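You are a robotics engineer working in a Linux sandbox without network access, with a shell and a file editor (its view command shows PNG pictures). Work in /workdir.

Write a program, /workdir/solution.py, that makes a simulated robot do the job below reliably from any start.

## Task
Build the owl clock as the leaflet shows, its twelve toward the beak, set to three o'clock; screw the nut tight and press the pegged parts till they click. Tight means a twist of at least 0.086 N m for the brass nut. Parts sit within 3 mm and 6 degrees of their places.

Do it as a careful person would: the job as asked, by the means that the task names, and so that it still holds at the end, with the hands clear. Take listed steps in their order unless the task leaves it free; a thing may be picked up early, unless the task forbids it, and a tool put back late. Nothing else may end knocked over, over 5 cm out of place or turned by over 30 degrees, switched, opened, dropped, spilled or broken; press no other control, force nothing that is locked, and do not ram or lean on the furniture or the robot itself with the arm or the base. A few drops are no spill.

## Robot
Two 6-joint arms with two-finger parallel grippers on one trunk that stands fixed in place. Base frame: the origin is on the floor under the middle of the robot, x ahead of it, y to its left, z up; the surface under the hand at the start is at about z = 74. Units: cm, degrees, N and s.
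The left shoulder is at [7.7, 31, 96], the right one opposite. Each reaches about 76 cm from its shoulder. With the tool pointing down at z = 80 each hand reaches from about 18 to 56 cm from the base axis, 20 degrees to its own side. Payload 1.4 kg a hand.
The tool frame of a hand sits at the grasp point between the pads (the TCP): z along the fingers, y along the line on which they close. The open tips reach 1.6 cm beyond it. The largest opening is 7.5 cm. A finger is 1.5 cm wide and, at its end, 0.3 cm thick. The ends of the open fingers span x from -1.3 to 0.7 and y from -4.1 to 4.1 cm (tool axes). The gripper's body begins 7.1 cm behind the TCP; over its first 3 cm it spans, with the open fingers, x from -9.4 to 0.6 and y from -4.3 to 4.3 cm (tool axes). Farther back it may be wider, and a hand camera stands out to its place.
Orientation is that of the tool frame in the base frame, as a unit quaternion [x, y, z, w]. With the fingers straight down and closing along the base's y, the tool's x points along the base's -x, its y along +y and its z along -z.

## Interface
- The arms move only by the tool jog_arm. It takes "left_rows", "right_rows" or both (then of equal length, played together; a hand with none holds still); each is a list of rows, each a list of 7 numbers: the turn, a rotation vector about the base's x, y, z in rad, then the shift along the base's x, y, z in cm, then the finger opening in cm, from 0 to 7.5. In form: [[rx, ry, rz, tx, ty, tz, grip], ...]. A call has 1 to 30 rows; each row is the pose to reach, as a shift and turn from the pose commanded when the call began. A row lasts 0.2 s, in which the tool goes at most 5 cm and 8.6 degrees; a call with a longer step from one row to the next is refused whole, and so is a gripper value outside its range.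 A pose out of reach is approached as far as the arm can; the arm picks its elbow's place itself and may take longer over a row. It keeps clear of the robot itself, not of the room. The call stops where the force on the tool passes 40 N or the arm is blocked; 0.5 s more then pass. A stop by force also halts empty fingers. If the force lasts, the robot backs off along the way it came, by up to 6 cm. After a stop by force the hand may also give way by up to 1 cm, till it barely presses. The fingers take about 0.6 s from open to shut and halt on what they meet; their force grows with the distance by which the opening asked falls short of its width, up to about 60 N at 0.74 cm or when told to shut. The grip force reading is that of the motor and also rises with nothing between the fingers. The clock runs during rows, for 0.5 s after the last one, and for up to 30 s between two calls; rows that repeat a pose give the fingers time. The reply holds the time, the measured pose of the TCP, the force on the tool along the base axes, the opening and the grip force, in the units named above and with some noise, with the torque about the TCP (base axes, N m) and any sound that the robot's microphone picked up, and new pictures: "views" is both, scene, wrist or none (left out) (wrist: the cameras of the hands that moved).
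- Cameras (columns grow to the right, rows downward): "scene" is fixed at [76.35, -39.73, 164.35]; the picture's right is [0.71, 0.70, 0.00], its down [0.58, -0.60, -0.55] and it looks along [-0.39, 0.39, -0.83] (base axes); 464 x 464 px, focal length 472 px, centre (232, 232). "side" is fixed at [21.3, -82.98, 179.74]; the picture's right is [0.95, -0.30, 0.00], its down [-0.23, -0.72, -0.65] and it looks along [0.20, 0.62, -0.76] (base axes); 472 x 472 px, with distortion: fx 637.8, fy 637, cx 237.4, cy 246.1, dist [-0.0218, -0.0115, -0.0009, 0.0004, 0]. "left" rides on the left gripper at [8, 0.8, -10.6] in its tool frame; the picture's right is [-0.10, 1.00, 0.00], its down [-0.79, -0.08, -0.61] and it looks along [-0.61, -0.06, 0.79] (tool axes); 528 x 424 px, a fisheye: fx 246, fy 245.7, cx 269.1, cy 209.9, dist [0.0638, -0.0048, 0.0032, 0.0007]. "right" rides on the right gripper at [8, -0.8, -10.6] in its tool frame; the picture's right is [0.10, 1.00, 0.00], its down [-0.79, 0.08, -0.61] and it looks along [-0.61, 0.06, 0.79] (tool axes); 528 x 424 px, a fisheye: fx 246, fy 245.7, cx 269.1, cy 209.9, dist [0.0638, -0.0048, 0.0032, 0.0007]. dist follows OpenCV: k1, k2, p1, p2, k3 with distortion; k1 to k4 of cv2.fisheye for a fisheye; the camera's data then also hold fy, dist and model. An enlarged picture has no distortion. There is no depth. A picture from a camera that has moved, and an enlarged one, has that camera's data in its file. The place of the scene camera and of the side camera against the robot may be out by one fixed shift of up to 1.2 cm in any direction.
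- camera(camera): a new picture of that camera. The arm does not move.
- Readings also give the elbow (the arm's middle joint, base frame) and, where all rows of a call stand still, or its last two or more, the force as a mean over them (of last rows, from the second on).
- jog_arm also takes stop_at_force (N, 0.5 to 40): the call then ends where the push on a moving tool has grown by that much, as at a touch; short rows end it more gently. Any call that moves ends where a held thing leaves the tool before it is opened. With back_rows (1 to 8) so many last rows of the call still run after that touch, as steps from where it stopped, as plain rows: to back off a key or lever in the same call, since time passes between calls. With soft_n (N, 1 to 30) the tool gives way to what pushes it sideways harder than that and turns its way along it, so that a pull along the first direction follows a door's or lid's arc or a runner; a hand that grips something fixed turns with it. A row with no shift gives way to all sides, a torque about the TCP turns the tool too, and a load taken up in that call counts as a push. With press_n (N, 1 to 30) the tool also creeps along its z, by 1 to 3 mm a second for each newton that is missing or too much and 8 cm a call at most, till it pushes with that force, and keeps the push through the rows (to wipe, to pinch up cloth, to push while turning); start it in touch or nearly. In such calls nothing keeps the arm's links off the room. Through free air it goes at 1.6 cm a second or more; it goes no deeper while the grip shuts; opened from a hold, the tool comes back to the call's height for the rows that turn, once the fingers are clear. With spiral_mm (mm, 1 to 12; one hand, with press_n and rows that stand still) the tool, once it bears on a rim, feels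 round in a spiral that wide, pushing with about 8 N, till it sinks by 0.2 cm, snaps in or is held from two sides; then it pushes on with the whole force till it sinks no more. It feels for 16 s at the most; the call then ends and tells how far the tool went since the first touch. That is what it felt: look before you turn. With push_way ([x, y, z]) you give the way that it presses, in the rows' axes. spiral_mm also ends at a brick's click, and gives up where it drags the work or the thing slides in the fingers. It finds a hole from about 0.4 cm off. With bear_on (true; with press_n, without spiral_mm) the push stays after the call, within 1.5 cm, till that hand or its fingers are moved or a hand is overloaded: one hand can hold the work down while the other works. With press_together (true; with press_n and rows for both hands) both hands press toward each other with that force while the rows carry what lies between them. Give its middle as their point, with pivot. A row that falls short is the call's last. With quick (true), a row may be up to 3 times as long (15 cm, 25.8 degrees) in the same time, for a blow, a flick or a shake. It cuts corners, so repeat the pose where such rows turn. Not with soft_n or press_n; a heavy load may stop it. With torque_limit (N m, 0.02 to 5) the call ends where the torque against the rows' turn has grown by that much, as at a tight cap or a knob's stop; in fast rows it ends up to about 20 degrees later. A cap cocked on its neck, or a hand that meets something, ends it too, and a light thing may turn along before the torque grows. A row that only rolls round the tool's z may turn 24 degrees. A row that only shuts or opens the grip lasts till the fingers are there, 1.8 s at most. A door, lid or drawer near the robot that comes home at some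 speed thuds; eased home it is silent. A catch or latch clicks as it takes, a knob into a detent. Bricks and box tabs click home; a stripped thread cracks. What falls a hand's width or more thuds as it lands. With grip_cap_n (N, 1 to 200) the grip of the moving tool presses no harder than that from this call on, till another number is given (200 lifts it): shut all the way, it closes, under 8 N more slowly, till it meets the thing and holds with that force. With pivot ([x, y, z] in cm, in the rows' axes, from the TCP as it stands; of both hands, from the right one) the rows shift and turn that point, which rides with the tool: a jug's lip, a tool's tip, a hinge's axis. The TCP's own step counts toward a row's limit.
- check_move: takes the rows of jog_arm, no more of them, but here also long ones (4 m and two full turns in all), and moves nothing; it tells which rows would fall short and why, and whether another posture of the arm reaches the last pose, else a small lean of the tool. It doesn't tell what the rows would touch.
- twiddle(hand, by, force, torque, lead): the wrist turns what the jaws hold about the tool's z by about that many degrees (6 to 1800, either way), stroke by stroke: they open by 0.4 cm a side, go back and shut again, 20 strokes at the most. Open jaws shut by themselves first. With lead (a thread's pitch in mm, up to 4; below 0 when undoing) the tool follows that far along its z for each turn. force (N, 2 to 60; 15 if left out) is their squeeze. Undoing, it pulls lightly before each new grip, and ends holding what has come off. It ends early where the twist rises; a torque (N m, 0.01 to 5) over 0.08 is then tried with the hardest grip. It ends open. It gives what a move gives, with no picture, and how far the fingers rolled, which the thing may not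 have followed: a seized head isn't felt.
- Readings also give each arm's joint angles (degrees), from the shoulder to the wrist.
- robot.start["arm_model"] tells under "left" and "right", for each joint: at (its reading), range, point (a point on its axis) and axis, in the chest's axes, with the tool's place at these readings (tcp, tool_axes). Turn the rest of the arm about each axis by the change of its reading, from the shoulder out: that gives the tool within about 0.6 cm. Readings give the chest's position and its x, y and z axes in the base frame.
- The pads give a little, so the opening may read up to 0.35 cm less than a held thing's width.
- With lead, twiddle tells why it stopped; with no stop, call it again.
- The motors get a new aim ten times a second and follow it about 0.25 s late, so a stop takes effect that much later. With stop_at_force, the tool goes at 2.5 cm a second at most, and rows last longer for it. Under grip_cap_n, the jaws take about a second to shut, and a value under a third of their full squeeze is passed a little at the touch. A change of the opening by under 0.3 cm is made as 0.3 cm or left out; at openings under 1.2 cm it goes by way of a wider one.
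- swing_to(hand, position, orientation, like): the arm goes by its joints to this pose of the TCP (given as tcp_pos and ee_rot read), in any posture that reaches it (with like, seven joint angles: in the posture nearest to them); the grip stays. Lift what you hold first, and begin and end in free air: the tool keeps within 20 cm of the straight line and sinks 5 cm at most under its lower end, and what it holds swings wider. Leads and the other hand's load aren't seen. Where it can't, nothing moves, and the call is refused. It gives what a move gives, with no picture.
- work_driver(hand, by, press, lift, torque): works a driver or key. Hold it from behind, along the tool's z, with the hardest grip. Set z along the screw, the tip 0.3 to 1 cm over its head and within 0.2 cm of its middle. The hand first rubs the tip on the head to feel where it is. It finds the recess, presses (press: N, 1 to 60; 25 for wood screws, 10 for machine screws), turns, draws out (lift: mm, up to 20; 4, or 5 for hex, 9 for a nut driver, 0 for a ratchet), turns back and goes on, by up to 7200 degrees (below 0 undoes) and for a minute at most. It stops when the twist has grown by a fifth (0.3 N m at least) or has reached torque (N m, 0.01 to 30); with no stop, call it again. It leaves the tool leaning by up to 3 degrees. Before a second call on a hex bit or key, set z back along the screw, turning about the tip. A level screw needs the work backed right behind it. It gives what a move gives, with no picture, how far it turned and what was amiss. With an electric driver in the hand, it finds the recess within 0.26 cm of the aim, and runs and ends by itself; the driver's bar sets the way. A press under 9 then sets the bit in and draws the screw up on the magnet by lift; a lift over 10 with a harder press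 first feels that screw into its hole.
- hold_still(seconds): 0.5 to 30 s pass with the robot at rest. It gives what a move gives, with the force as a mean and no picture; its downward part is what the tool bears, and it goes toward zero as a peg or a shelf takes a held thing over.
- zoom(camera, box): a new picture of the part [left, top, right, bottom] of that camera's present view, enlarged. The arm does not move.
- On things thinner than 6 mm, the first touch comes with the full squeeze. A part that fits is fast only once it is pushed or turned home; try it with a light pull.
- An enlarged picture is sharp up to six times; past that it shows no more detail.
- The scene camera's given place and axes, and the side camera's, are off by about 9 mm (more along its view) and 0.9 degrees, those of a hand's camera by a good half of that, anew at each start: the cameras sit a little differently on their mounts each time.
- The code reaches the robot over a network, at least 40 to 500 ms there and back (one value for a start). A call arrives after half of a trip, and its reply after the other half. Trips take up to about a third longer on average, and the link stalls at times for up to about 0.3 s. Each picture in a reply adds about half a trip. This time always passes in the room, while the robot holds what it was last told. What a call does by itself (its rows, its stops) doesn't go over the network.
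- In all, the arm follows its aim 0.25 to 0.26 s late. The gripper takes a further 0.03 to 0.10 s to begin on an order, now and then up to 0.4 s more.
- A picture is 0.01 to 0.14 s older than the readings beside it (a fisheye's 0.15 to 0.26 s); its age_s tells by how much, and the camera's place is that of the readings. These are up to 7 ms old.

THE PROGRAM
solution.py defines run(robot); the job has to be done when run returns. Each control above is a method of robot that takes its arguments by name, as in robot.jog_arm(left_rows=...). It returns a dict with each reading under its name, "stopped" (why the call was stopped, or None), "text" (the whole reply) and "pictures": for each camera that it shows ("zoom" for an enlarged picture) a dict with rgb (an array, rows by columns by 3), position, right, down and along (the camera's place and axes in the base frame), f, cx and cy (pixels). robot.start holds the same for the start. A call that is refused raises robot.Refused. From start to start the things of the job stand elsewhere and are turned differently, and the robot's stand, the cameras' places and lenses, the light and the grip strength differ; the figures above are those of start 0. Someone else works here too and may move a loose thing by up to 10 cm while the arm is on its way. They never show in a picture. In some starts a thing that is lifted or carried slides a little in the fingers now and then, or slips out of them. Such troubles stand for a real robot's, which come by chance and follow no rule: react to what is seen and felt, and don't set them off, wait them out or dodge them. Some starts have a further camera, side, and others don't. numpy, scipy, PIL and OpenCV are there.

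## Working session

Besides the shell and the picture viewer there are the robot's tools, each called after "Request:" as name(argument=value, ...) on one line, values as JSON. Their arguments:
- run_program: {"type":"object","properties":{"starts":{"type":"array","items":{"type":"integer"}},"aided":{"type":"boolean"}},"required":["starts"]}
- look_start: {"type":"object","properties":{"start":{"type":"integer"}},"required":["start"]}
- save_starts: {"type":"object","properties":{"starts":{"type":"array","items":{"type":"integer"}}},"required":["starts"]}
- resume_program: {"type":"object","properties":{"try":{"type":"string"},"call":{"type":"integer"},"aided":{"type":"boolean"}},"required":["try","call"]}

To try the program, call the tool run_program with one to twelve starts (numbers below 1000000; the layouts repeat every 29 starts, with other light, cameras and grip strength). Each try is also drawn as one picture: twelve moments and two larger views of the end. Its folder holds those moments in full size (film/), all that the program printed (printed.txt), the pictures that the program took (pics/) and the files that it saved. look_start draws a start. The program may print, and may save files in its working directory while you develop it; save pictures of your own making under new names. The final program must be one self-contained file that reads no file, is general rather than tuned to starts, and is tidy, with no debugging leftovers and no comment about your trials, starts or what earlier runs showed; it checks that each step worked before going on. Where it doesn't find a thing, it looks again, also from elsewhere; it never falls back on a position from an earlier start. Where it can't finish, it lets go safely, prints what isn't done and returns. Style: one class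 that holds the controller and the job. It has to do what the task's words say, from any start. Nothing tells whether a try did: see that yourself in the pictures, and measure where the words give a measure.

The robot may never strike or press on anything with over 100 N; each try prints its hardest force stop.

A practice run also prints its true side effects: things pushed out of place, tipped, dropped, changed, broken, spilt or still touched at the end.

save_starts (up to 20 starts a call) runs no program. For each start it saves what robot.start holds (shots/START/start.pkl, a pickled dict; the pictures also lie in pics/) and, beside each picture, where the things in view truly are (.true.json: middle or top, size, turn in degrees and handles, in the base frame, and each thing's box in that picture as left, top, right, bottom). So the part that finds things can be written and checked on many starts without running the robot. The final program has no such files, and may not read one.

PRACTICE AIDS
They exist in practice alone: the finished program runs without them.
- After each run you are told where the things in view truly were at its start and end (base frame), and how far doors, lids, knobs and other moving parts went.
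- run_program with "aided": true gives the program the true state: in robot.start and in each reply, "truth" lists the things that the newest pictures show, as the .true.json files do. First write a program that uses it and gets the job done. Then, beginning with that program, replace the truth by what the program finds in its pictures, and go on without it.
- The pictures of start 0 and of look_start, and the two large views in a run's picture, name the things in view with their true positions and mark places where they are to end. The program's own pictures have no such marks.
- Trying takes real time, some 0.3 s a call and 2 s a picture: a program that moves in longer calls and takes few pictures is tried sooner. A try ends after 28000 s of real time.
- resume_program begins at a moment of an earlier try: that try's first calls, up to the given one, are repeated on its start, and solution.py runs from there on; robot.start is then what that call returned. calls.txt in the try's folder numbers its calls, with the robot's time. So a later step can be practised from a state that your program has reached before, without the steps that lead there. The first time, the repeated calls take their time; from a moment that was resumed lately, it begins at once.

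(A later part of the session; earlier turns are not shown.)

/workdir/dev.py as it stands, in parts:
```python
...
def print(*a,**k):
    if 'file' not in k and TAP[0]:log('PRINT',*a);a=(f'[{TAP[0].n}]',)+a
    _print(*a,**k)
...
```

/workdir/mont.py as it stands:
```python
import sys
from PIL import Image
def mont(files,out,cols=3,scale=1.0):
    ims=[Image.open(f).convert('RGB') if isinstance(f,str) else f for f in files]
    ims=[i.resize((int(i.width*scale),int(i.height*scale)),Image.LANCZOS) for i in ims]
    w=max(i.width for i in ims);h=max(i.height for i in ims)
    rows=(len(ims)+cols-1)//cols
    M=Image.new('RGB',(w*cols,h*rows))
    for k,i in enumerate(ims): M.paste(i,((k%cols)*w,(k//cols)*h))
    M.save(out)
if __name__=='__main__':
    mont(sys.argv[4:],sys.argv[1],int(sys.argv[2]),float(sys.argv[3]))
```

```bash
cd /workdir && sed -n 250,302p runs/048_start48/log.txt | cut -c1-260; ls runs/048_start48/fits | grep -E "^07[5-9]"; sed -n 755,795p runs/048_start48/calls.txt | cut -c1-200
```

```text
[749] seat nut 0.89 [-0.01 -0.01  0.    0.    0.01 -0.  ] 0.07 [([-0.01, 0.06, 3.2, 34.0], 0)]
[751] retake 3.27 [-0.01  0.11 -0.06  0.   -0.   -0.12] [([-0.01, 0.06, 2.8, 2.0], 0)]
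[753] turned 0.06 -15.0 0.31 1 [([-0.01, 0.06, 3.2, 31.0], 0)]
[754] turned 0.06 -5.0 0.38 2 [([-0.01, 0.06, 3.2, 28.0], 0)]
[759] seat face 0.96 [ 0.05  0.04  0.   -0.09 -0.   -0.33] 0.08 [([0.07, 0.1, 2.8, 2.0], 0)]
[759] DONE 11 nut [([-0.01, 0.06, 3.2, 28.0], 0)]
[759] CHECKPOINT step11
[759] plan hour left 8.0 0.59 [ 42.82  50.89 171.06] False
[766] gripping at [-0.16  0.08  0.09 -0.03  0.02  0.05]
[768] gap 1.46 1.57 -0.32
[770] lifted [-0.15  0.26  0.12 -0.18  0.14 -7.64] [-0.16  0.3   0.08 -0.78 -0.17 -7.82] [(0.12, 9)]
[777] dip hour 0 0 [-0.04  0.03] 0 0.56
[778] slid [-0.06 -0.08 -0.16]
[780] push 5 [ 0.4 -0.5  7.3] 79.8
[781]     jog_arm None | heard: snap
[781] push 9 [-2.5  1.7 12. ] 79.64
[786] seat hour 0.37 [-0.   -0.01  0.09  0.18 -0.14 19.49] 0.05 [([0.01, 0.08, 4.1, -53.0], 0)]
[789] seat hour 0.69 [-0.02  0.01  0.07  0.08  0.08 36.86] 0.05 [([0.01, 0.08, 4.1, -53.0], 0)]
[789] DONE 12 hour [([0.01, 0.08, 4.1, -53.0], 0)]
[789] CHECKPOINT step12
[789] plan minute left 51.0 11.79 [ 73.99  44.86 -14.87] [54. 42.  0.]
[798] gripping at [-0.17 -0.12  0.1   0.09 -0.57 -0.05]
[800] gap 1.47 1.57 0.16
[802] lifted [-0.11 -0.06 -0.12 -0.11  0.52  1.09] [-0.17 -0.08 -0.13 -0.36  4.23  0.35] [(0.78, 86)]
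[809] plan minute left 8.0 0.09 [54.   41.98  1.18] False
[814] gripping at [-0.14 -0.07  0.08  0.39 -0.02 -0.07]
[816] gap 1.44 1.57 0.14
[818] lifted [ 0.01 -0.16  0.1   0.04  0.   -0.23] [ 0.02 -0.11  0.05  0.64 -0.4  -0.21] [(0.93, 84)]
[831] dip minute 0 5 [-0.04 -0.08] 0 0.08
[836] dip minute 1 1 [0.02 0.03] 0 0.48
[837] slid [-0.07 -0.06 -0.07]
[839] push 5 [ 2.3 -0.5 10.2] 80.63
[840]     jog_arm None | heard: snap
[840] push 9 [-0.6  0.  13.7] 80.47
[845] seat minute 0.97 [ 0.01 -0.01  0.13 -0.11 -0.08 -0.06] 0.0 [([-0.01, -0.06, 5.0, 0.0], 0)]
[845] DONE 13 minute [([-0.01, -0.06, 5.0, 0.0], 0)]
[845] CHECKPOINT step13
[845] plan cap left 8.0 1.59 [45.52 56.41  0.  ] False
[852] gripping at [ 0.06 -0.17  0.08 -0.05  0.13  0.06]
[854] gap 1.21 1.29 -0.03
[856] lifted [ 0.02  0.    0.1   0.11 -0.14 -0.03] [ 0.    0.    0.12  0.21 -0.29 -0.03] [(0.92, 34)]
[869] dip cap 0 6 [-0.02  0.04] 0 0.46
[871] push 5 [1.8 0.  8.7] 81.45
[872] push 9 [ 4.5 -0.9 14. ] 81.4
[873] push 13 [ 1.7  0.8 16.5] 81.34
[874] push 17 [ 0.3  0.4 20.4] 81.21
[875]     jog_arm None | heard: snap
[875] push 21 [-0.7  0.8 24.7] 81.04
[880] seat cap 0.94 [-0.02  0.03  0.18 -0.19  0.02 -0.  ] -0.05 [([-0.01, 0.06, 5.8, 77.0], 0)]
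[880] DONE 14 cap [([-0.01, 0.06, 5.8, 77.0], 0)]
[880] CHECKPOINT step14
[880] PRINT The owl clock is built, but the hour is askew.
[882] PRINT END {'wing': [[1.2, 0.0], [1.2, 0.0]], 'foot': [[1.2, 0.0], [1.2, 0.0]], 'beak': [[1.2, 1.0]], 'eye': [[1.2, 1.0], [1.2, 4.0]], 'pupil': [[2.1, 38.0], [2.1, 55.0]], 'movement': [[1.2, 0.0]], 'face': [[2.8, 2.0]], 'nut': [[3.2, 28.0]], 'hour': [[4.1
0758_board.jpg
0759_face_seat.jpg
0759_face_seat.pk2
0759_shaft.jpg
0759_shaft.pk2
0761_hour.jpg
0761_hour.pk2
0763_hour.jpg
0763_hour.pk2
0768_hour.jpg
0768_hour.pk2
0770_hour.jpg
0770_hour.pk2
0772_board.jpg
0773_hour.jpg
0773_hour.pk2
0773_shaft.jpg
0773_shaft.pk2
0775_board.jpg
0776_hour.jpg
0776_hour.pk2
0776_shaft.jpg
0776_shaft.pk2
0785_board.jpg
0786_hour_seat.jpg
0786_hour_seat.pk2
0786_shaft.jpg
0786_shaft.pk2
0788_board.jpg
0789_hour_seat.jpg
0789_hour_seat.pk2
0789_shaft.jpg
0789_shaft.pk2
0791_minute.jpg
0791_minute.pk2
0793_minute.jpg
0793_minute.pk2
0794_minute.jpg
0794_minute.pk2
755 1516.8 s jog_arm
756 1517.8 s jog_arm
757 1519.7 s jog_arm
758 1519.8 s camera
759 1520.2 s zoom
760 1527.5 s jog_arm
761 1527.7 s zoom
762 1530.9 s jog_arm
763 1531.0 s zoom
764 1534.4 s jog_arm
765 1536.4 s jog_arm
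766 1538.5 s jog_arm
767 1540.3 s jog_arm
768 1540.5 s zoom
769 1542.4 s jog_arm
770 1542.5 s zoom
771 1548.3 s jog_arm
772 1548.4 s camera
773 1548.8 s zoom
774 1552.6 s jog_arm
775 1552.8 s camera
776 1553.1 s zoom
777 1555.9 s jog_arm
778 1558.0 s jog_arm
779 1558.8 s jog_arm
780 1560.5 s jog_arm
781 1562.1 s jog_arm
782 1563.6 s jog_arm
783 1564.6 s jog_arm
784 1566.5 s jog_arm
785 1566.6 s camera
786 1567.0 s zoom
787 1572.0 s jog_arm
788 1572.1 s camera
789 1572.5 s zoom
790 1582.0 s jog_arm
791 1582.2 s zoom
792 1585.6 s jog_arm
793 1585.8 s zoom
794 1586.1 s zoom
795 1588.3 s jog_arm
```

```bash
cd /workdir && python mont.py tmp/m.png 3 0.8 runs/048_start48/fits/0761_hour.jpg runs/048_start48/fits/0763_hour.jpg runs/048_start48/fits/0768_hour.jpg runs/048_start48/fits/0770_hour.jpg runs/048_start48/fits/0773_hour.jpg runs/048_start48/fits/0776_hour.jpg
```

```text
(no output)
```

View /workdir/tmp/m.png

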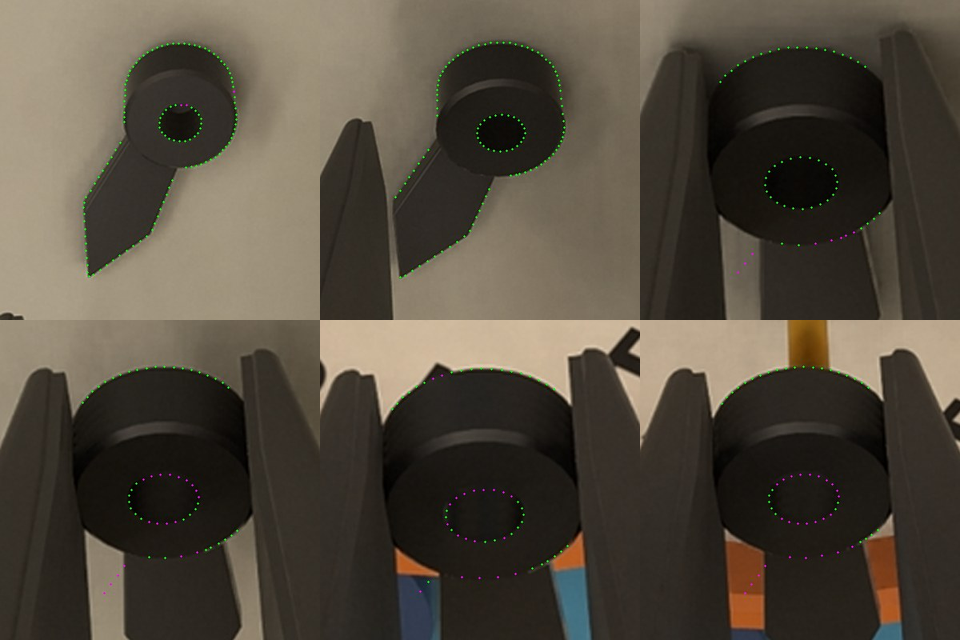

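```bash
cd /workdir && grep -n "def measure_held" -A48 src/*.py | cut -d- -f3- ; grep -n "def look_at\b" -A32 src/*.py | cut -d- -f3-; grep -n "def measure\b" -A50 src/*.py | cut -d- -f3-
```

```text
src/d_controller.py:367:    def measure_held(self, arm, picture=None):
        """Fits the held part in a picture: as it was taken, unless it fits clearly better as having slid."""
        def fit_with(spread, starts, reaches):
            freedom = to_part @ np.diag(spread ** 2) @ to_part.T + floor / 2
            if part.kind in ROUND:
                freedom[5] = freedom[:, 5] = [0, 0, 0, 0, 0, 1e-8]
            fit = max((fit_edges(picture, part.model, guess, freedom + floor, screens, hand @ start, reaches)
                       for start in starts), key=lambda fit: fit.score)
            weighed = np.linalg.solve(freedom + floor, fit.step)
            fit.in_hand = nudge(part.taken, freedom @ weighed)
            fit.score *= fit.count >= 14 and fit.step @ weighed < 20
            return fit

        part, hand = arm.holds, inverse(arm.mount)
        picture = picture or self.snap(arm, self.bounds(part, 1))
        guess, to_part = hand @ part.taken, np.kron(np.eye(2), part.taken[:3, :3].T)
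        floor, screens = self.fit_floor(part, guess), self.screens(arm, part)
        fit = max((fit_with(HELD_SPREAD, [part.in_hand], reaches) for reaches in (NEAR[2:], NEAR)),
                  key=lambda fit: fit.score)
        if fit.score < .85:
            slid = fit_with(SLID_SPREAD, [pose((x, 0, z), (0, tilt * DEG, 0)) @ part.taken for x in (-.5, 0, .5)
                                          for z in (0, .5) for tilt in (-10, 0, 10)], FAR)
            if slid.score > max(.5, fit.score + .12):
                log('SLID', part.kind, step_between(inverse(part.taken), inverse(slid.in_hand)) / UNITS, fit.score, slid.score)
                fit, part.taken, part.slid = slid, slid.in_hand, True
        if fit.score < .5:
            return None
        part.in_hand = fit.in_hand
        return fit

    def calibrate_camera(self, arm):
        """Finds how the camera sits on the hand from pictures of the fingers."""
        given = inverse(arm.given_mount)
        spread = np.diag([.5, .5, .5, .007, .007, .007]) ** 2
        information, evidence, start = np.linalg.inv(spread), np.zeros(6), None
        for opening in (7.5, 4.5, 2):
            self.set_grip(arm, opening)
            model = gripper_model(arm.gap)
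            tips = apply(self.tool(arm), stack(circle(arm.gap / 2 + 2), 0))
            picture = self.snap(arm, None if start is None else tips)
            fit = fit_edges(picture, model, given, spread, [(GRIPPER_BODY, given, .5)], start,
                            (25, *FAR) if start is None else NEAR)
            if fit.score > .5:
                information, evidence = information + fit.information, evidence + fit.evidence
                start = nudge(given, np.linalg.solve(information, evidence))
                arm.mount = inverse(start)
        self.set_grip(arm, 7.5)
src/f_finding.py:28:    def look_at(self, arm, thing, span=0.):
        """Measures a thing in an enlarged picture. A wide search also checks the movement's tab."""
        picture = self.snap(arm, self.bounds(thing, 1 + span))
        fit = self.measure(arm, picture, thing, span)
        if fit and thing.kind == 'movement' and span > 1.5:
            self.mind_tab(arm, picture, thing)
        return fit

    def look_at_board(self, arm):
        """Measures the board from where the hand is, also where it has been moved."""
        picture = self.snap(arm)
        fit = self.board and self.measure(arm, picture, self.board)
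        if fit and fit.score > .62:
            return fit
        found = find_board(top_view(picture, self.camera(arm), self.hand_screens(arm)))
        if found is None:
            return fit
        if self.board is None:
            self.board = self.add_thing('board', found)
            self.loosen(self.board, 4)
        log('  board sought', fit and fit.score, six(inverse(self.place(self.board)) @ found))
        return self.measure(arm, picture, self.board, 1.4, found) or fit

    def seek_board(self, arm):
        """Looks for the board from higher and higher up."""
        views = [self.viewpoint(arm, self.place(self.board)[:3, 3], 6, 91, 0, 16 * DEG)] if self.board else []
        for view in views + self.overviews(arm):
            self.go_to_view(arm, view)
            if self.look_at_board(arm):
                return
        raise RuntimeError('the owl board is not to be seen')

    def calibrate_arm(self, arm):
src/d_controller.py:312:    def measure(self, arm, picture, thing, span=0., near=None):
        """Fits a lying thing in a picture and, if the fit is good, updates the filter with it.

        The thing is sought up to span from where it is thought to be, or from the pose near.
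        """
        guess = inverse(self.camera(arm)) @ self.place(thing)
        slots, below = arm.errors, thing
        while below:
            slots, below = np.r_[slots, below.slots], below.on
        slope = np.zeros((6, len(self.state)))
        for slot in slots:
            state = self.state.copy()
            state[slot] += TINY
            slope[:, slot] = step_between(guess, inverse(self.camera(arm, state)) @ self.place(thing, state)) / TINY
        large, floor, screens = thing.kind == 'board', self.fit_floor(thing, guess), self.screens(arm, thing)
        start = guess if near is None else inverse(self.camera(arm)) @ near
        if span:
            turns = [0.] if thing.kind in ROUND else np.arange(-2, 3) * (1.5 if large else 6) * DEG
            start = search_plane(picture, thing.model, start, span, turns, screens)
        leeway = .3 + span + np.linalg.norm((start - guess)[:3, 3])
        loose = slope @ self.spread @ slope.T + floor
        rest = TILT_SPREAD if thing.tilted else (.02, .001, .001)
        loose += np.diag([leeway, leeway, *rest, 1e-3 if thing.kind in ROUND else .1 + leeway / 8]) ** 2
        reaches = FAR if np.sqrt(loose[2, 2]) > .3 or not (large or span) else NEAR
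        fit = fit_edges(picture, thing.model, guess, loose, screens, start, reaches)
        if fit.score < .5 or fit.count < (60 if large else 14):
            return None
        for _ in range(2):
            expected = slope @ self.spread @ slope.T + floor
            weights = np.linalg.inv(expected)
            narrowed = np.linalg.inv(fit.information + weights)
            step = narrowed @ fit.evidence
            fit.surprise = step @ weights @ step + (step - fit.step) @ fit.information @ (step - fit.step)
            if fit.surprise < 30:
                break
            log('  surprise', thing.kind, fit.surprise, fit.score, fit.count, fit.step / UNITS)
            if large and (fit.score < .62 or fit.count < 110):
                return None
            self.loosen(thing, leeway)
            self.spread[arm.errors[WANDER], arm.errors[WANDER]] += (3 * ARM_SPREAD[WANDER]) ** 2
        else:
            return None
        gain = self.spread @ slope.T @ weights
        self.state += gain @ step
        self.spread -= gain @ (expected - narrowed) @ gain.T
        self.spread = (self.spread + self.spread.T) / 2
        return fit

    def mind_tab(self, arm, picture, part):
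        """Turns the loose movement's square by quarters, so that its tab lies where the picture shows it."""
        seen = inverse(self.camera(arm)) @ self.place(part)
```

```bash
cd /workdir && cat src/c_task.py; grep -n -i "hour\|minute\|def pointer" src/b_models.py
```

```text
# ------------------------------------------------------------------ grasps and places

def grasp_table(kind):
    """Ways to hold a part: the point between the pads, the fingers' heading, the width, the
    heights between which the pads bear, and a cost."""
    def ways(x, y, headings, width, low, high, cost=0.):
        return [Record(x=x, y=y, heading=h * DEG, width=width, low=low, high=high, cost=cost) for h in headings]

    any_way = range(0, 360, 15)
    if kind == 'board':
        return [way for x, h in ((0, 90), (0, 270), (2, 0), (-2, 180)) for way in ways(x, 0, [h], 6.04, 1.35, 1.83)]
    if kind == 'wing':
        return ways(0, 0, (90, 270), 3.53, .17, .9)
    if kind == 'foot':
        return ways(0, -.35, (0, 180), 2.88, .17, .85) + ways(0, -1.05, (90, 270), 3.66, .17, .85, 1)
    if kind == 'beak':
        return (ways(0, -.53, (0, 180), 2.81, .2, 1.2, .3) + ways(-.22, .24, (64.3, 244.3), 2.49, .2, 1.2)
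                + ways(.22, .24, (115.7, 295.7), 2.49, .2, 1.2))
    if kind == 'movement':
        return ways(0, 0, (90, 270), 5.1, 1.12, 1.6) + ways(0, 0, any_way, .99, 1.95, 2.7, 4.5)
    if kind == 'face':
        return [way for h in any_way for side in (-90, 90)
                for way in ways(5.8 * np.cos(h * DEG), 5.8 * np.sin(h * DEG), [h + side], .6, .58, 1.3)]
    if kind in POINTERS:
        askew = [abs(np.cos(h * DEG)) for h in any_way]
        return [way for h, share in zip(any_way, askew)
                for way in ways(0, 0, [h], 1.57, *((.17, .75, share) if share < .6 else (.36, .75, 3)))]
    width, high = dict(eye=(5.2, .9), pupil=(2.39, .95), nut=(2.4, .75), cap=(1.29, .75))[kind]
    return ways(0, 0, any_way, width, .17, high)


def tool_on_part(way, lean):
    """The tool's pose in the part's frame, with the pads' bearing patch centred on the grasp point."""
    profile = np.array([[.796, 0, -1.222], [.779, 0, 1.47], [-.292, 0, 1.508], [-1.378, 0, .272]])
    ahead, _, up = apply(upright(0, 0, 0, lean=lean), profile).T
    tip = up.argmin()
    level = up[tip] + .6 * (way.high - way.low)
    middle = (np.interp(level, up[tip::-1], ahead[tip::-1]) + np.interp(level, up[tip:], ahead[tip:])) / 2
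    return flat(way.x, way.y, way.low, way.heading) @ upright(-middle, 0, -up[tip], lean=lean)


LEANS = np.array([-36, -24, -12, 0, 8, 16, 24, 32, 39, 45, 51]) * DEG
GRASPS = {kind: [Record(**vars(way) | dict(cost=way.cost + 6 * (lean < 0)), lean=lean, tool=tool_on_part(way, lean))
                 for way in grasp_table(kind) for lean in LEANS] for kind in MODELS if kind not in FALLEN}


def waist_grasp(kind, heading, lean):
    """A grasp of a pupil or cap so near the fingertips that they stay off the table at any lean."""
    height, width = apply(resting(kind), [0, 0, WAIST])[2], np.ptp(MODELS[kind][0].corners[:, 1])
    return Record(heading=heading, width=width, low=0., high=height + .3, lean=lean, cost=0.,
                  tool=upright(0, 0, height, heading, lean) @ pose((-.27, 0, -1.24)))


# A fallen part turns by a quarter or more when it is taken leaning backward and set down leaning far forward.
TAKING_LEANS, SETTING_LEANS = np.array([-39, 8, 24, 39]) * DEG, np.array([51, 60, 68]) * DEG
GRASPS |= {kind: [waist_grasp(kind, heading * DEG, lean) for heading in range(0, 360, 15 if kind in ROUND else 180)
                  for lean in TAKING_LEANS if kind in ROUND or heading == 0 or lean > 0]
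           for kind in FALLEN if kind not in STANDING}
FLAT = 'wing', 'foot', 'beak', 'hour', 'minute'
GRASPS |= {'overturned ' + kind: [Record(**vars(way), lean=lean, tool=tool_on_part(way, lean))
                                  for way in grasp_table(kind) if way.cost <= 1 for lean in TAKING_LEANS]
           for kind in FLAT}


def setting_grasp(model, grasp, lean):
    """The pose at which the tool, turned to a new lean, stands a part on its edge where it could also lie."""
    tool = upright(0, 0, 0, lean=lean)
    corners = np.vstack([apply(tool @ inverse(grasp.tool), corners_of(model)),
                         apply(raised(tool, -.1), finger_points(0))])
    ahead, _, low = corners[corners[:, 2].argmin()]
    stand = flat(*middle_of(model), 0, grasp.heading) @ flat(model[0].radius - ahead, 0, -low)
    return Record(width=grasp.width, tool=stand @ tool)


def touch_table(x, y, z, gap):
    """Ways to set the fingertips on a point of a part."""
    ways = [Record(x=x, y=y, heading=heading * DEG, width=gap, low=z, high=z) for heading in range(0, 360, 15)]
    return [Record(**vars(way), lean=lean, tool=tool_on_part(way, lean)) for way in ways for lean in LEANS]


def finger_points(*gaps):
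    """Points on the fingers at these openings, in the tool's frame."""
    points = np.vstack([FINGER_POINTS, FINGER_BACKS])
    return np.vstack([points * [1, side, 1] + [0, side * gap / 2, 0] for gap in gaps for side in (-1, 1)])


# Rolled on its side, the hand can lean far without its camera meeting the table. The lower finger is then a ramp.
RAKE_LEAN, RAKE_SLOPE = 62 * DEG, .325


def rake_touches(model, along):
    """Ways to lay the shut fingers over a far part's edge or, less surely, on its top, to draw it in."""
    touches = []
    for heading, side, (beyond, cost) in itertools.product(range(-40, 41, 20), (-1, 1), ((.8, 6.), (-1.2, 14.))):
        frame = along @ flat(yaw=heading * DEG)
        ahead, aside, up = apply(inverse(frame), model[0].points).T
        ramp = up + RAKE_SLOPE * ahead
        edge = ramp > ramp.max() - .02
        x, y = max(ahead[edge].mean() + beyond, 0), aside[edge].mean()
        tip = flat(x, y, min(ramp.max() - RAKE_SLOPE * x, up.max()))
        tool = upright(0, 0, 0, lean=RAKE_LEAN) @ spin(2, side * np.pi / 2) @ pose((-.3, side * .28, -1.49))
        touches.append(Record(width=0., tool=frame @ tip @ tool, cost=cost + abs(heading) / 20))
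    return touches


def drag_touches(model, way):
    """Ways to slide a part in a direction of its own frame: the fingers behind it, in a hole, or as a rake."""
    along = flat(*middle_of(model), 0, way + np.pi)
    behind, aside, up = apply(inverse(along), np.vstack([body.points for body in model])).T
    touches = [touch for touch in touch_table(0, 0, .1, 1.) if abs(np.sin(touch.heading)) < .8]
    for touch in touches:
        x, _, z = apply(touch.tool, finger_points(touch.width)).T
        foot, overhang = x[z < .4].min(), x[z < up.max()].min()
        offset = behind[np.abs(aside) < 1].max() + max(.45 - foot, -overhang)
        touch.tool = along @ flat(offset) @ touch.tool
        touch.cost = 3 * abs(np.sin(touch.heading)) + 2 * min(foot - overhang, 1.5)
    holes = [body.middle - [0, 0, .1] for body in model if body.lines == 'hole' and body.radius < .7]
    touches += [Record(**vars(touch), cost=9.) for middle in holes for touch in touch_table(*middle, 0.)[1::3]
                if abs(touch.lean) > 20 * DEG]
    return touches + rake_touches(model, along)


SHAFT_TOP = 6.4


def step(kind, x, y, z, top=SHAFT_TOP, yaw=0.):
    """One step of the leaflet: a part's place on the board and the top of the peg or shaft that it goes over.

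    slack is how far off it may land, sunk how far past the top it is surely on, and stop how high
    above its place it may stand before it is pressed or let go.
    """
    return Record(kind=kind, place=flat(x, y, z, yaw), top=top, part=None, tried=[], drags=[], misses=0,
                  clicks=kind not in ('eye', 'face', 'nut'), sunk=.23 if kind == 'cap' else .3,
                  slack=dict(movement=.1, face=.25, nut=.2, hour=.12, minute=.08, cap=.07).get(kind, .14),
                  stop=dict(eye=.2, face=.3, nut=.95).get(kind, .5))


def leaflet_steps():
    return [step('wing', 8.8, .7, 1.2, 2.1), step('wing', -8.8, .7, 1.2, 2.1),
            step('foot', 3.4, -8.1, 1.2, 2.1), step('foot', -3.4, -8.1, 1.2, 2.1),
            step('beak', 0, 8.3, 1.2, 2.1),
            step('eye', 3.6, 11.5, 1.2, 2.9), step('eye', -3.6, 11.5, 1.2, 2.9),
            step('pupil', 3.6, 11.5, 2.1, 2.9), step('pupil', -3.6, 11.5, 2.1, 2.9),
            step('movement', 0, 0, 1.2, 1.83), step('face', 0, 0, 2.8), step('nut', 0, 0, 3.2),
            step('hour', 0, 0, 4.1, yaw=-90 * DEG), step('minute', 0, 0, 4.95), step('cap', 0, 0, 5.8)]


# For a press from above: the height of a part's top, and the opening that straddles its peg or shaft.
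TOPS = dict(wing=(.9, 1.2), foot=(.9, 1.), beak=(1.2, 0.), eye=(.9, 2.), pupil=(1.37, 0.), movement=(1.6, 3.4),
            hour=(.8, .8), minute=(.8, .7), cap=(1.1, 0.))


136:    hour=hand_model('dark', (.393, .56), (2.296, 3.474), .299),
137:    minute=hand_model('red', (.298, .422), (3.784, 4.961), .197),
150:ROUND, POINTERS = ('eye', 'pupil', 'nut', 'cap', 'overturned pupil', 'overturned cap'), ('hour', 'minute')
```

```bash
cd /workdir && cat src/e_planning.py
```

```text
    # -------------------------------------------------------------- keeping clear

    def lying(self, without=None):
        return [thing for thing in self.things
                if thing is not without and all(thing is not arm.holds for arm in self.arms)]

    def relief(self, without=None, margin=.25):
        """A map of the heights of the lying things, each grown by the margin."""
        heights = np.full(MAP_SHAPE, TABLE, 'f4')
        solids = [(apply(self.place(thing), body.corners), body.opaque) for thing in self.lying(without)
                  if without is None or thing.on is not without for body in thing.model]
        for corners, filled in sorted(solids, key=lambda item: item[0][:, 2].max()):
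            outline = cv2.convexHull(map_cells(corners).astype('i4')[:, ::-1].copy())
            cv2.drawContours(heights, [outline], 0, float(corners[:, 2].max()), cv2.FILLED if filled else 1)
        return grown(heights, margin)

    @staticmethod
    def gaps(heights, tools, points):
        """How far points, riding with one tool pose or many, stay above a map of heights."""
        world = points @ np.swapaxes(tools[..., :3, :3], -1, -2) + tools[..., None, :3, 3]
        cells = map_cells(world)
        return world[..., 2] - heights[cells[..., 0], cells[..., 1]]

    def clearance(self, heights, tools, points):
        return self.gaps(heights, tools, points).min(-1)

    @staticmethod
    def hand_points(arm, *gaps):
        """Points on the fingers at these openings, on the gripper's body and on the camera, in the tool's frame."""
        return np.vstack([finger_points(*gaps), GRIPPER_FRONT, apply(arm.mount, stack(box(0, 0, 1.3), -2.6, -1.3, 0))])

    def load_points(self, arm):
        """Points on the hand and on what it holds, in the tool's frame."""
        points = self.hand_points(arm, arm.gap, arm.grip)
        if arm.holds is None:
            return points
        return np.vstack([points] + [apply(arm.holds.in_hand, body.points[::4]) for body in arm.holds.model])

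    def park(self, arm):
        self.travel(arm, upright(27, arm.shoulder[1] * 1.5, 94, np.sign(arm.shoulder[1]) * 35 * DEG), 88)

    def use(self, arm):
        """Gives this arm the table: the other one goes aside. Its stops may have reset this arm's command."""
        if self.working is not arm:
            self.park(self.working)
            self.working, arm.anchored = arm, False

    def route(self, arm, goal, height):
        """The joints' path that rises over what lies on the way, swings across and comes down to the goal."""
        start = self.tool(arm)
        q0, q1 = arm.q, self.joints_for(arm, goal)
        shares = np.linspace(0, 1, int(np.abs(q1 - q0).max() / (2 * DEG)) + 2)
        swing = np.array([forward(arm.shoulder, q0 + share * (q1 - q0)) for share in shares])
        swing[:, :3, 3] += np.c_[1 - shares, shares] @ np.array([start - swing[0], goal - swing[-1]])[:, :3, 3]
        heights = self.relief(margin=1.5)
        if np.linalg.norm((goal - start)[:2, 3]) > 6:
            heights = np.maximum(heights, TABLE + (2.9 if arm.holds else 6.4))
        above = self.clearance(heights, swing, self.load_points(arm))
        height = max(height, (swing[:, 2, 3] - above).max() + 1.3)
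        swing[:, 2, 3] = np.interp(shares, (0, 1), (max(height, start[2, 3]), max(height, goal[2, 3])))
        first, last = (raised(T, max(0, height - T[2, 3])) for T in (start, goal))
        return [*self.line(arm, start, first), *self.joints_for(arm, swing[1:-1]), self.joints_for(arm, last),
                *self.line(arm, last, goal)]

    def travel(self, arm, goal, height=0.):
        """Takes the hand to a goal. Where the arm falls short, it draws in and sets out anew."""
        self.use(arm)
        arm.approaches = 0
        for _ in range(3):
            self.anchor(arm)
            self.glide(arm, self.route(arm, goal, height))
            if not self.cut_short:
                return
            self.anchor(arm)
            self.glide(arm, [arm.q + np.array([0, -14, 12, 2, 0, 0]) * DEG])
        raise InterruptedError('the arm does not get to where it is needed')

    def shift(self, arm, goal, speed=3.5):
        """Goes straight to the goal."""
        self.glide(arm, self.line(arm, self.tool(arm), goal), speed)

    def rise(self, arm, height):
        self.shift(arm, raised(self.tool(arm), height))

    # -------------------------------------------------------------- fine moves

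    def play_joints(self, arm, aims, pressing=False):
        aims = np.clip(aims, arm.limits[0] + 1.5 * DEG, arm.limits[1] - 1.5 * DEG)
        self.play(arm, [forward(arm.shoulder, q) for q in aims], pressing)

    def slopes(self, arm, q):
        """How fast the tool rises as each joint turns."""
        heights = np.array([self.tool(arm, q=q + change)[2, 3] for change in PROBES])
        return (heights[1:] - heights[0]) / TINY

    def approach(self, arm, goal, height):
        """Backs off upward and comes to stand a height above a goal, by the shoulder alone short of it.

        Every joint arrives from its usual side, so that its friction and backlash are known.
        """
        if not arm.anchored:
            self.rise(arm, 1)
            self.anchor(arm)
        if np.linalg.norm(step_between(self.tool(arm), goal)[3:5]) > 3.5 * DEG:
            log('re-aim', step_between(self.tool(arm), goal) / UNITS)
            self.rise(arm, 1.5)
            self.shift(arm, raised(goal, height + 2))
        side = (WAYS < 0).astype(int), np.arange(6)
        q = self.joints_for(arm, goal, WAYS)
        q[1] += height / self.slopes(arm, q)[1]
        end = q + arm.friction[side]
        away = end - WAYS * (RUN_UP + 2 * FRICTION)
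        rising = np.where([0, 1, 1, 0, 0, 0], away, backward(arm.shoulder, arm.aim)[0])
        arm.approaches += 1
        rest = end - WAYS * EASE
        self.play_joints(arm, [rising, away, away, *np.linspace(end - WAYS * RUN_UP, end, 6), end, rest, rest])
        if self.cut_short:
            raise InterruptedError('the arm has no room to work')
        arm.pull = WAYS
        note('approach', (q - arm.q) / DEG, self.landing(arm, goal))
        learned = arm.friction[side] + np.clip(q - arm.q, -.8 * DEG, .8 * DEG) / min(8, .7 + arm.approaches)
        arm.friction[side] = np.clip(learned, WAYS * FRICTION - 1.3 * DEG, WAYS * FRICTION + 1.3 * DEG)

    def landing(self, arm, goal, load=np.eye(4)):
        """How far off the tool, or a load in it, will be when the shoulder alone has brought it down to a goal."""
        q = arm.q.copy()
        for _ in range(2):
            q[1] += (goal - self.tool(arm, q=q) @ load)[2, 3] / self.slopes(arm, q)[1]
        return (self.tool(arm, q=q) @ load - goal)[:2, 3]

    def dip(self, arm, depth):
        """Lowers the tool by the shoulder alone, while friction holds the other joints."""
        rest = backward(arm.shoulder, arm.aim)[0]
        end = rest.copy()
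        end[1] = max(rest[1], arm.q[1] + arm.friction[0, 1]) - depth / self.slopes(arm, arm.q)[1]
        self.play_joints(arm, [*np.linspace(rest, end, 7)[1:], end])

    def come_down(self, arm, goal, height, wide=.2, deep=.33):
        """After an approach, lowers the tool to the goal; anew where it would land too wide or has sunk too deep."""
        for attempt in range(9):
            if np.linalg.norm(self.landing(arm, goal)) < wide + .025 * attempt:
                for share in (.9, 1, 1):
                    depth = (self.tool(arm) - goal)[2, 3]
                    if depth > .07:
                        self.dip(arm, share * depth - max(0, depth - 2) / 5)
                note('down', (goal - self.tool(arm))[:3, 3])
                if (goal - self.tool(arm))[2, 3] < deep:
                    return
            self.approach(arm, goal, height)
        raise InterruptedError('the hand does not settle where it should')

    def strain(self, arm, force, q):
        """By how much each motor has to be set off from its joint to press straight down with a force."""
        return -force * self.slopes(arm, q) / 100 / STIFFNESS

    def push(self, arm, force):
        lead = np.where(WAYS > 0, *arm.friction) * [.4, 1, 1, 1, .4, .4]
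        start, end = backward(arm.shoulder, arm.aim)[0], arm.q + lead + self.strain(arm, force, arm.q)
        self.play_joints(arm, [*np.linspace(start, end, 5)[1:], end], pressing=True)

    def relax(self, arm):
        """Takes the push off."""
        self.play_joints(arm, np.linspace(backward(arm.shoulder, arm.aim)[0], arm.q, 5)[1:], pressing=True)

    # -------------------------------------------------------------- planning

    def eased(self, part):
        """A part's place, but higher if it lies tilted: a fingertip may then graze the ground."""
        return raised(self.place(part), .3 * part.tilted)

    def opening(self, part, grasp):
        """The widest opening with which the fingers come down round a part, clear of the things beside it."""
        for spare in (6.5, 5., 3.5, 2., 1.1)[0 if part.kind == 'movement' else 3:]:
            gap, heights = min(7.5, grasp.width + spare), self.relief(part, min(.5, spare / 4))
            if self.clearance(heights, self.eased(part) @ grasp.tool, finger_points(gap)) > .05:
                return gap
        return grasp.width + TIGHT_SPARE

    def grasp_costs(self, arm, grasps, places, maps, spare):
        """For a part lying at each of the places, what each grasp costs; inf where it can't be done."""
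        tools = places[..., None, :, :] @ np.array([grasp.tool for grasp in grasps])
        room = np.minimum(self.room(arm, tools), self.room(arm, raised(tools, 3)) + .1)
        costs = np.where(room > 0, 4 * (1 - np.minimum(room, 1)) ** 2, np.inf)
        for index, grasp in enumerate(grasps):
            points = self.hand_points(arm, grasp.width, min(7.5, grasp.width + spare))
            for heights, penalty in zip(maps, (np.inf, 1.5)):
                open_ = np.isfinite(costs[..., index])
                if open_.any():
                    blocked = self.clearance(heights, tools[..., index, :, :][open_], points) < .05
                    costs[..., index][open_] += np.where(blocked, penalty, 0)
        return costs

    @staticmethod
    def fitting_costs(grasps):
        return np.array([grasp.cost + ((grasp.lean / DEG - 5) / 10) ** 2 for grasp in grasps])

    def goal_of(self, job):
        """Where a step's part belongs. The parts on the shaft are centred on the movement."""
        goal = self.place(self.board) @ job.place
        if job.top > 6:
            goal[:2, 3] = self.place(self.named('movement')[0])[:2, 3]
        return goal

    def named(self, kind):
        return [thing for thing in self.things if own_kind(thing.kind) == kind]

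    def placing_costs(self, arm, job, part):
        """What each grasp costs at a step's place, and the turn that a round part should have there."""
        grasps = GRASPS[job.kind]
        maps = [self.relief(part, margin) for margin in (.2, .5)]
        costs = self.grasp_costs(arm, grasps, self.goal_of(job)[None], maps, .9)[0]
        costs += self.fitting_costs(grasps)
        if job.kind == 'nut':
            strokes = self.plan_strokes(self.goal_of(job))
            costs += [abs(wrap(self.heading(self.goal_of(job) @ grasp.tool) - strokes.start + .3))
                      if strokes.arm is arm and strokes.lean == grasp.lean else np.inf for grasp in grasps]
        turns = np.zeros(len(grasps))
        if job.kind in ROUND:
            best = costs.reshape(-1, len(LEANS)).argmin(0) * len(LEANS) + np.arange(len(LEANS))
            best = np.resize(best, len(grasps))
            turns = np.array([grasps[b].heading - grasp.heading for b, grasp in zip(best, grasps)])
            costs = costs[best]
        return costs, turns

    def inland(self, place):
        """How far a pose lies inside the stretch of table on which the things were found."""
        return cv2.pointPolygonTest(self.known_table, place[:2, 3].tolist(), True)

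    def free_spots(self, part, yaws):
        """Poses on the table, between the things, where the part could be laid down, and if possible none failed."""
        spots = np.array([flat(x, y, TABLE, yaw) for x in np.arange(24, 56, 2.) for y in np.arange(-34, 56, 2.)
                          if self.inland(flat(x, y)) > 3 for yaw in yaws])
        points = np.vstack([body.points[::3] for body in part.model] + [np.zeros((1, 3))]) * [1, 1, 0]
        free = self.clearance(self.relief(part, 1.6), spots, points) > -.01
        good = free & np.all(np.linalg.norm(spots[:, None, :2, 3] - self.bad_spots, axis=2) > 6, axis=1)
        return spots[good if good.any() else free]

    def surroundings(self, part):
        """The maps of heights that a hand at a part must and should keep clear of."""
        return [self.relief(part, margin) for margin in (.3, .9)]

    def picking_costs(self, arm, job, part, maps):
        """What each grasp costs where the part lies. Once dragging has been tried, tight ones are allowed."""
        grasps, here = GRASPS[part.kind], self.eased(part)
        tries = [sum(hand is arm and tried is grasp for hand, tried in job.tried) for grasp in grasps]
        costs = self.grasp_costs(arm, grasps, here[None], maps, 1.1)[0]
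        if job.drags:
            tight = self.grasp_costs(arm, grasps, here[None], [self.relief(part, 0)], TIGHT_SPARE)[0]
            costs = np.minimum(costs, tight + 12)
        return costs + 1.5 * np.array(tries)

    def plan(self, job, part):
        """The cheapest next move for a part: to its place, or to a spot where it can be taken anew."""
        if part.kind != job.kind:
            return min((self.plan_righting(arm, job, part) for arm in self.arms), key=lambda plan: plan.cost)
        grasps, here, maps = GRASPS[job.kind], self.place(part), self.surroundings(part)
        plans, picks, ends = [], [], []
        for arm in self.arms:
            picking = self.picking_costs(arm, job, part, maps)
            placing, turns = self.placing_costs(arm, job, part)
            best = (picking + placing).argmin()
            plans.append(Record(cost=picking[best] + placing[best], arm=arm, part=part, grasp=grasps[best],
                                turn=turns[best], spot=None))
            picking += [grasp.cost / 3 + (grasp.lean / DEG / 35) ** 2 + 2 * (grasp.lean > 48 * DEG) for grasp in grasps]
            picks += [(picking[k], arm, grasps[k]) for k in picking.argsort()[:5] if np.isfinite(picking[k])]
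            ends += [(placing[k], arm, grasps[k]) for k in placing.argsort()[:24] if np.isfinite(placing[k])]
        least = min((end[0] for end in ends), default=np.inf) + REGRASP_COST
        if picks and min(plan.cost for plan in plans) > least:
            spots = self.free_spots(part, [0] if part.kind in ROUND else np.arange(0, 360, 20) * DEG)
            onward = np.min([cost + self.grasp_costs(arm, [grasp], spots, maps, 1.1)[:, 0]
                             for cost, arm, grasp in ends], axis=0)
            onward += np.linalg.norm(spots[:, :2, 3] - here[:2, 3], axis=1) / 60
            order = onward.argsort()[:400]
            for cost, arm, grasp in picks:
                yaws = np.arange(0, 360, 30) * DEG if job.kind in ROUND else np.zeros(1)
                turned = spots[order, None] @ spin(2, yaws)
                total = cost + onward[order, None] + self.grasp_costs(arm, [grasp], turned, maps, 1.1)[..., 0]
                best = np.unravel_index(total.argmin(), total.shape)
                plans.append(Record(cost=total[best] + REGRASP_COST, arm=arm, part=part, grasp=grasp,
                                    turn=0., spot=turned[best]))
        return min(plans, key=lambda plan: plan.cost)

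    def plan_righting(self, arm, job, part):
        """The move that turns a fallen part toward upright by a quarter or more, or else lays it better for that."""
        maps, grasps = self.surroundings(part), GRASPS[part.kind]
        picking = self.picking_costs(arm, job, part, maps) + [grasp.cost for grasp in grasps]
        turning = np.array([grasp.lean < 0 for grasp in grasps])
        spots = self.free_spots(part, np.arange(0, 360, 20) * DEG)
        distances, plans = np.linalg.norm((spots - self.place(part))[:, :2, 3], axis=1), []
        for best in (np.where(turning == wanted, picking, np.inf).argmin() for wanted in (True, False)):
            grasp = grasps[best]
            ends, again = [grasp], grasps[0]
            if turning[best]:
                leans = SETTING_LEANS if job.kind in FLAT else SETTING_LEANS[:1]
                ends, again = [setting_grasp(part.model, grasp, lean) for lean in leans], grasp
            costs = self.grasp_costs(arm, [*ends, again], spots, maps, 1.1)
            later = costs[:, -1].clip(0, 3) if turning[best] else 2 * costs[:, -1] + 7
            costs = costs[:, :-1] + (later + distances / 30)[:, None] - .5 * np.arange(len(ends))
            spot, end = np.unravel_index(costs.argmin(), costs.shape)
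            plans.append(Record(cost=picking[best] + costs.min(), arm=arm, part=part, grasp=grasp,
                                spot=spots[spot] @ ends[end].tool @ inverse(grasp.tool)))
        return min(plans, key=lambda plan: plan.cost)

    def plan_sweep(self, corners, ways, height, part=None):
        """The arm and the tool's two end poses for pushing a thing at a height, in the freest of some directions."""
        heights, plans = self.relief(part, .5), []
        ground = (corners[:, 2] - self.gaps(self.relief(part, 0), np.eye(4), corners)).min()
        touches, top = touch_table(0, 0, ground + height, 0.), corners[corners[:, 2] > corners[:, 2].max() - .9]
        for way, arm in itertools.product(ways, self.arms):
            along = flat(*top.mean(0)[:2], 0, way)
            behind = apply(inverse(along), corners)[:, 0].min()
            places = np.array([along @ flat(behind + ahead) for ahead in (-2, 0, 2.5)])
            crowd = (self.gaps(heights, pose(3 * along[:3, 0]), corners) < -.3).mean()
            crowd += np.clip(-self.inland(along @ flat(4)) / 3, 0, 2)
            costs = self.grasp_costs(arm, touches, places, [heights], 0).max(0)
            costs += [6 * crowd + 2 * abs(np.cos(touch.heading)) + touch.lean ** 2 for touch in touches]
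            start, end = places[::2] @ touches[costs.argmin()].tool
            plans.append(Record(cost=costs.min(), arm=arm, way=way, start=start, end=end))
        return min(plans, key=lambda plan: plan.cost)

    def plan_drag(self, job, part):
        """The arm, the touch and the free way by which a part is best slid to where it can be taken, or None."""
        here, grasps, maps = self.place(part), GRASPS[part.kind], self.surroundings(part)
        footprint = np.vstack([body.points[::3] for body in part.model]) * [1, 1, 0]
        bare, plans = self.relief(part, 0), []
        for way in np.arange(0, 360, 20) * DEG:
            spots = np.array([pose(length * flat(yaw=way)[:3, 0]) @ here for length in range(15)])
            overlaps = (self.gaps(bare, spots, footprint) < -.3).sum(1)
            inland = np.array([self.inland(spot) for spot in spots])
            spots = spots[np.logical_and.accumulate((overlaps <= overlaps[0] + 1) & (inland > min(inland[0], 0) - 1))]
            spots = spots[::2]
            if len(spots) < 2:
                continue
            ease = np.min([np.minimum((self.grasp_costs(arm, grasps, raised(spots, .3 * part.tilted), maps, 1.1)
                                       + self.fitting_costs(grasps) / 3).min(1),
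                                      8 + np.linalg.norm(spots[:, :2, 3] - arm.shoulder[:2], axis=1) / 8)
                           for arm in self.arms], axis=0)
            ends = 2 * ease + .2 * np.arange(len(spots)) + 4 * sum(abs(wrap(way - tried)) < .5 for tried in job.drags)
            ends[2:] += 2 * np.logical_or.accumulate(self.clearance(maps[1], spots[2:], footprint) < -.3)
            touches = drag_touches(part.model, way - yaw_of(here))
            for arm in self.arms:
                costs = np.maximum.accumulate(self.grasp_costs(arm, touches, spots, maps, 0)) + ends[:, None]
                costs = costs[1:] + [touch.cost for touch in touches]
                spot, touch = np.unravel_index(costs.argmin(), costs.shape)
                plans.append(Record(cost=costs.min(), arm=arm, touch=touches[touch], way=way, spot=spots[spot + 1]))
        return min((plan for plan in plans if np.isfinite(plan.cost)), key=lambda plan: plan.cost, default=None)

    def working_costs(self, places):
        """For the board at each of the places, how hard its pegs are to reach."""
        return sum(np.min([self.grasp_costs(arm, GRASPS[job.kind], places @ job.place, [], 0)
                           + self.fitting_costs(GRASPS[job.kind]) for arm in self.arms], axis=(0, 2)).clip(0, 99)
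                   for job in self.steps if job.kind != 'face' and job.part is None)

    def plan_board_shift(self):
        """The arm, grasp and spot for a small shift of the board that brings far pegs within reach, or None."""
        here, grasps, heights = self.place(self.board), GRASPS['board'], self.relief(self.board, .8)
        present = self.working_costs(here[None])[0]
        log('working cost', present)
        if present < 70:
            return None
        middle = flat(*middle_of(self.board.model))
        outline = np.vstack([body.points[::3] for body in self.board.model[:4]]) * [1, 1, 0]
        ways = np.array([[here @ middle @ flat(share * x, share * y, 0, share * turn * DEG) @ inverse(middle)
                          for share in (.4, .7, 1)] for x, y in np.vstack([circle(4, 12), circle(2, 6), [0, 0]])
                         for turn in range(-24, 25, 8)])
        spots = ways[self.clearance(heights, ways, outline).min(1) > -.01, -1]
        if not len(spots):
            return None
        costs = np.array([self.grasp_costs(arm, grasps, spots, [heights], 1.1)
                          + self.grasp_costs(arm, grasps, here[None], [heights], 1.1) for arm in self.arms])
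        costs += self.fitting_costs(grasps) / 3 + self.working_costs(spots)[:, None]
        arm, spot, grasp = np.unravel_index(costs.argmin(), costs.shape)
        log('after shift', costs.min(), six(inverse(here @ middle) @ spots[spot] @ middle), grasps[grasp].lean / DEG)
        return Record(arm=self.arms[arm], grasp=grasps[grasp], spot=spots[spot]) if costs.min() < present else None
```

```bash
cd /workdir && grep -H "PRINT END" runs/04*/log.txt runs/036*/log.txt runs/034*/log.txt | python -c "
import sys,ast
for l in sys.stdin:
    f=l.split('/')[1]; d=ast.literal_eval(l[l.index('{'):])
    print(f, 'mov',d['movement'][0][1],'face',d['face'][0][1],'hour',d['hour'][0][1]+90,'min',d['minute'][0][1])
"; grep -n "hour\|minute" runs/048_start4/log.txt | tail -70 | cut -c1-220
```

```text
040_start43 mov 0.0 face -1.0 hour 1.0 min -1.0
13:[71] blob [38.13 39.95] 5.0 False hour 1.0 True [74.] [ 37.96  39.19  73.81   0.22   0.17 -32.65]
18:[75] blob [52.69 27.27] 5.0 False minute 1.0 True [74.] [ 52.23  26.94  73.82   0.05   0.14 -81.48]
20:[78] SURVEY board:0.6/-0 beak:0.5/0 foot:0.5/0 pupil:0.5/0 eye:0.5/0 wing:0.5/0 foot:0.4/-0 pupil:0.4/0 eye:0.6/0 wing:0.6/-0 hour:0.5/-0 movement:0.5/0 nut:0.5/0 cap:0.5/0 minute:0.4/0 face:0.5/1
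345:[1050] plan hour left 16.0 1.63 [ 37.79  39.24 -32.42] False
349:[1068] dip hour 0 1 [-0.04  0.07] 0 0.57
354:[1077] seat hour 0.78 [ 0.03  0.03  0.11 -0.14  0.02  5.25] 0.01 [([0.0, -0.03, 4.1, -85.0], 0)]
355:[1077] DONE 12 hour [([0.0, -0.03, 4.1, -85.0], 0)]
357:[1077] plan minute left 0.0 1.94 [ 51.92  27.13 -81.05] False
361:[1099] dip minute 0 3 [-0.02  0.01] 0 0.09
362:[1105] dip minute 1 1 [0.02 0.02] 0 0.05
363:[1111] dip minute 2 1 [-0.08 -0.02] 0 0.07
364:[1118] dip minute 3 2 [ 0.08 -0.02] 0 0.07
365:[1124] dip minute 4 1 [-0.16  0.04] 0 0.05
366:[1130] dip minute 5 1 [-0.07 -0.15] 0 0.07
367:[1135] dip minute 6 1 [0.07 0.14] 0 0.55
374:[1147] SLID minute [-0.13 -0.03  0.02 -0.88  6.21  5.09] 0.41 0.92
375:[1148] on peg? minute (0.96, 159) 0.99 -0.14 0.3
376:[1148] PRINT Setback: the minute has not gone onto its peg.
378:[1159] blob [38.64 -4.78] 6.6 True minute 0.99 True [74.] [ 40.07  -4.13  73.92   0.09   0.08 119.89]
379:[1159] plan minute left 16.0 2.24 [ 40.04  -4.1  119.88] False
384:[1177] dip minute 0 1 [-0.02 -0.  ] 0 -0.03
385:[1183] dip minute 1 1 [-0.01  0.01] 0 -0.04
386:[1189] dip minute 2 1 [-0.12 -0.03] 0 -0.03
387:[1198] dip minute 3 4 [0.14 0.01] 0 -0.03
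388:[1205] dip minute 4 2 [-0.04 -0.11] 0 -0.03
389:[1211] dip minute 5 1 [-0.06  0.12] 0 -0.03
390:[1217] dip minute 6 1 [ 0.08 -0.1 ] 0 -0.0
391:[1223] dip minute 7 1 [-0.18  0.07] 0 -0.02
392:[1230] dip minute 8 2 [0.09 0.12] 0 -0.01
393:[1237] dip minute 9 2 [-0.19 -0.04] 0 -0.01
394:[1244] dip minute 10 2 [0.05 0.02] 0 0.01
395:[1250] dip minute 11 1 [ 0.17 -0.07] 0 -0.03
396:[1250] PRINT Setback: the minute does not find its peg.
397:[1252] SLID minute [-0.16  0.01 -0.1  -1.03  3.12 -5.8 ] 0.0 0.97
399:[1260] blob [37.22  1.67] 6.3 True minute 0.98 True [74.] [37.83  0.18 73.94 -0.1  -0.15 19.87]
400:[1260] plan minute left 0.0 3.72 [37.8   0.2  19.86] False
405:[1280] dip minute 0 3 [-0.01 -0.01] 0 0.02
406:[1286] dip minute 1 1 [0.02 0.02] 0 0.07
407:[1293] dip minute 2 2 [-0.18  0.01] 0 0.06
408:[1300] dip minute 3 2 [-0.12  0.02] 0 0.01
409:[1306] dip minute 4 1 [0.07 0.  ] 0 0.02
410:[1312] dip minute 5 1 [-0.09 -0.11] 0 0.07
411:[1315] SLID minute [-0.16  0.05  0.02  0.06  8.48 -6.72] 0.31 0.88
412:[1315] PRINT Setback: the minute has slid in the fingers.
414:[1326] blob [41.08 -7.4 ] 6.4 True minute 1.0 True [74.] [ 41.76  -6.06  73.87   0.12   0.27 159.6 ]
415:[1326] plan minute left 16.0 4.19 [ 41.71  -6.   159.56] False
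419:[1348] dip minute 0 4 [0.   0.04] 0 0.06
420:[1356] dip minute 1 3 [-0.12  0.  ] 0 0.03
421:[1362] dip minute 2 1 [ 0.01 -0.07] 0 0.03
422:[1368] dip minute 3 1 [ 0.12 -0.04] 0 0.07
423:[1373] dip minute 4 0 [-0.05 -0.06] 0 0.07
424:[1381] dip minute 5 4 [0.09 0.05] 0 0.99
427:[1388] seat minute 0.95 [ 0.09 -0.02  0.02 -0.05  0.47  4.58] 0.12 [([-0.01, -0.13, 5.0, 5.0], 0)]
428:[1388] DONE 13 minute [([-0.01, -0.13, 5.0, 5.0], 0)]
449:[1457] PRINT END {'wing': [[1.2, 0.0], [1.2, 0.0]], 'foot': [[1.2, 0.0], [1.2, 0.0]], 'beak': [[1.2, 0.0]], 'eye': [[1.2, 8.0], [1.2, 98.0]], 'pupil': [[2.1, 103.0], [2.1, 131.0]], 'movement': [[1.2, -1.0]], 'face': Traceback (most recent call last):
  File "<string>", line 5, in <module>
    print(f, 'mov',d['movement'][0][1],'face',d['face'][0][1],'hour',d['hour'][0][1]+90,'min',d['minute'][0][1])
                                                                     ~~~~~~~~~^^^
IndexError: list index out of range
```

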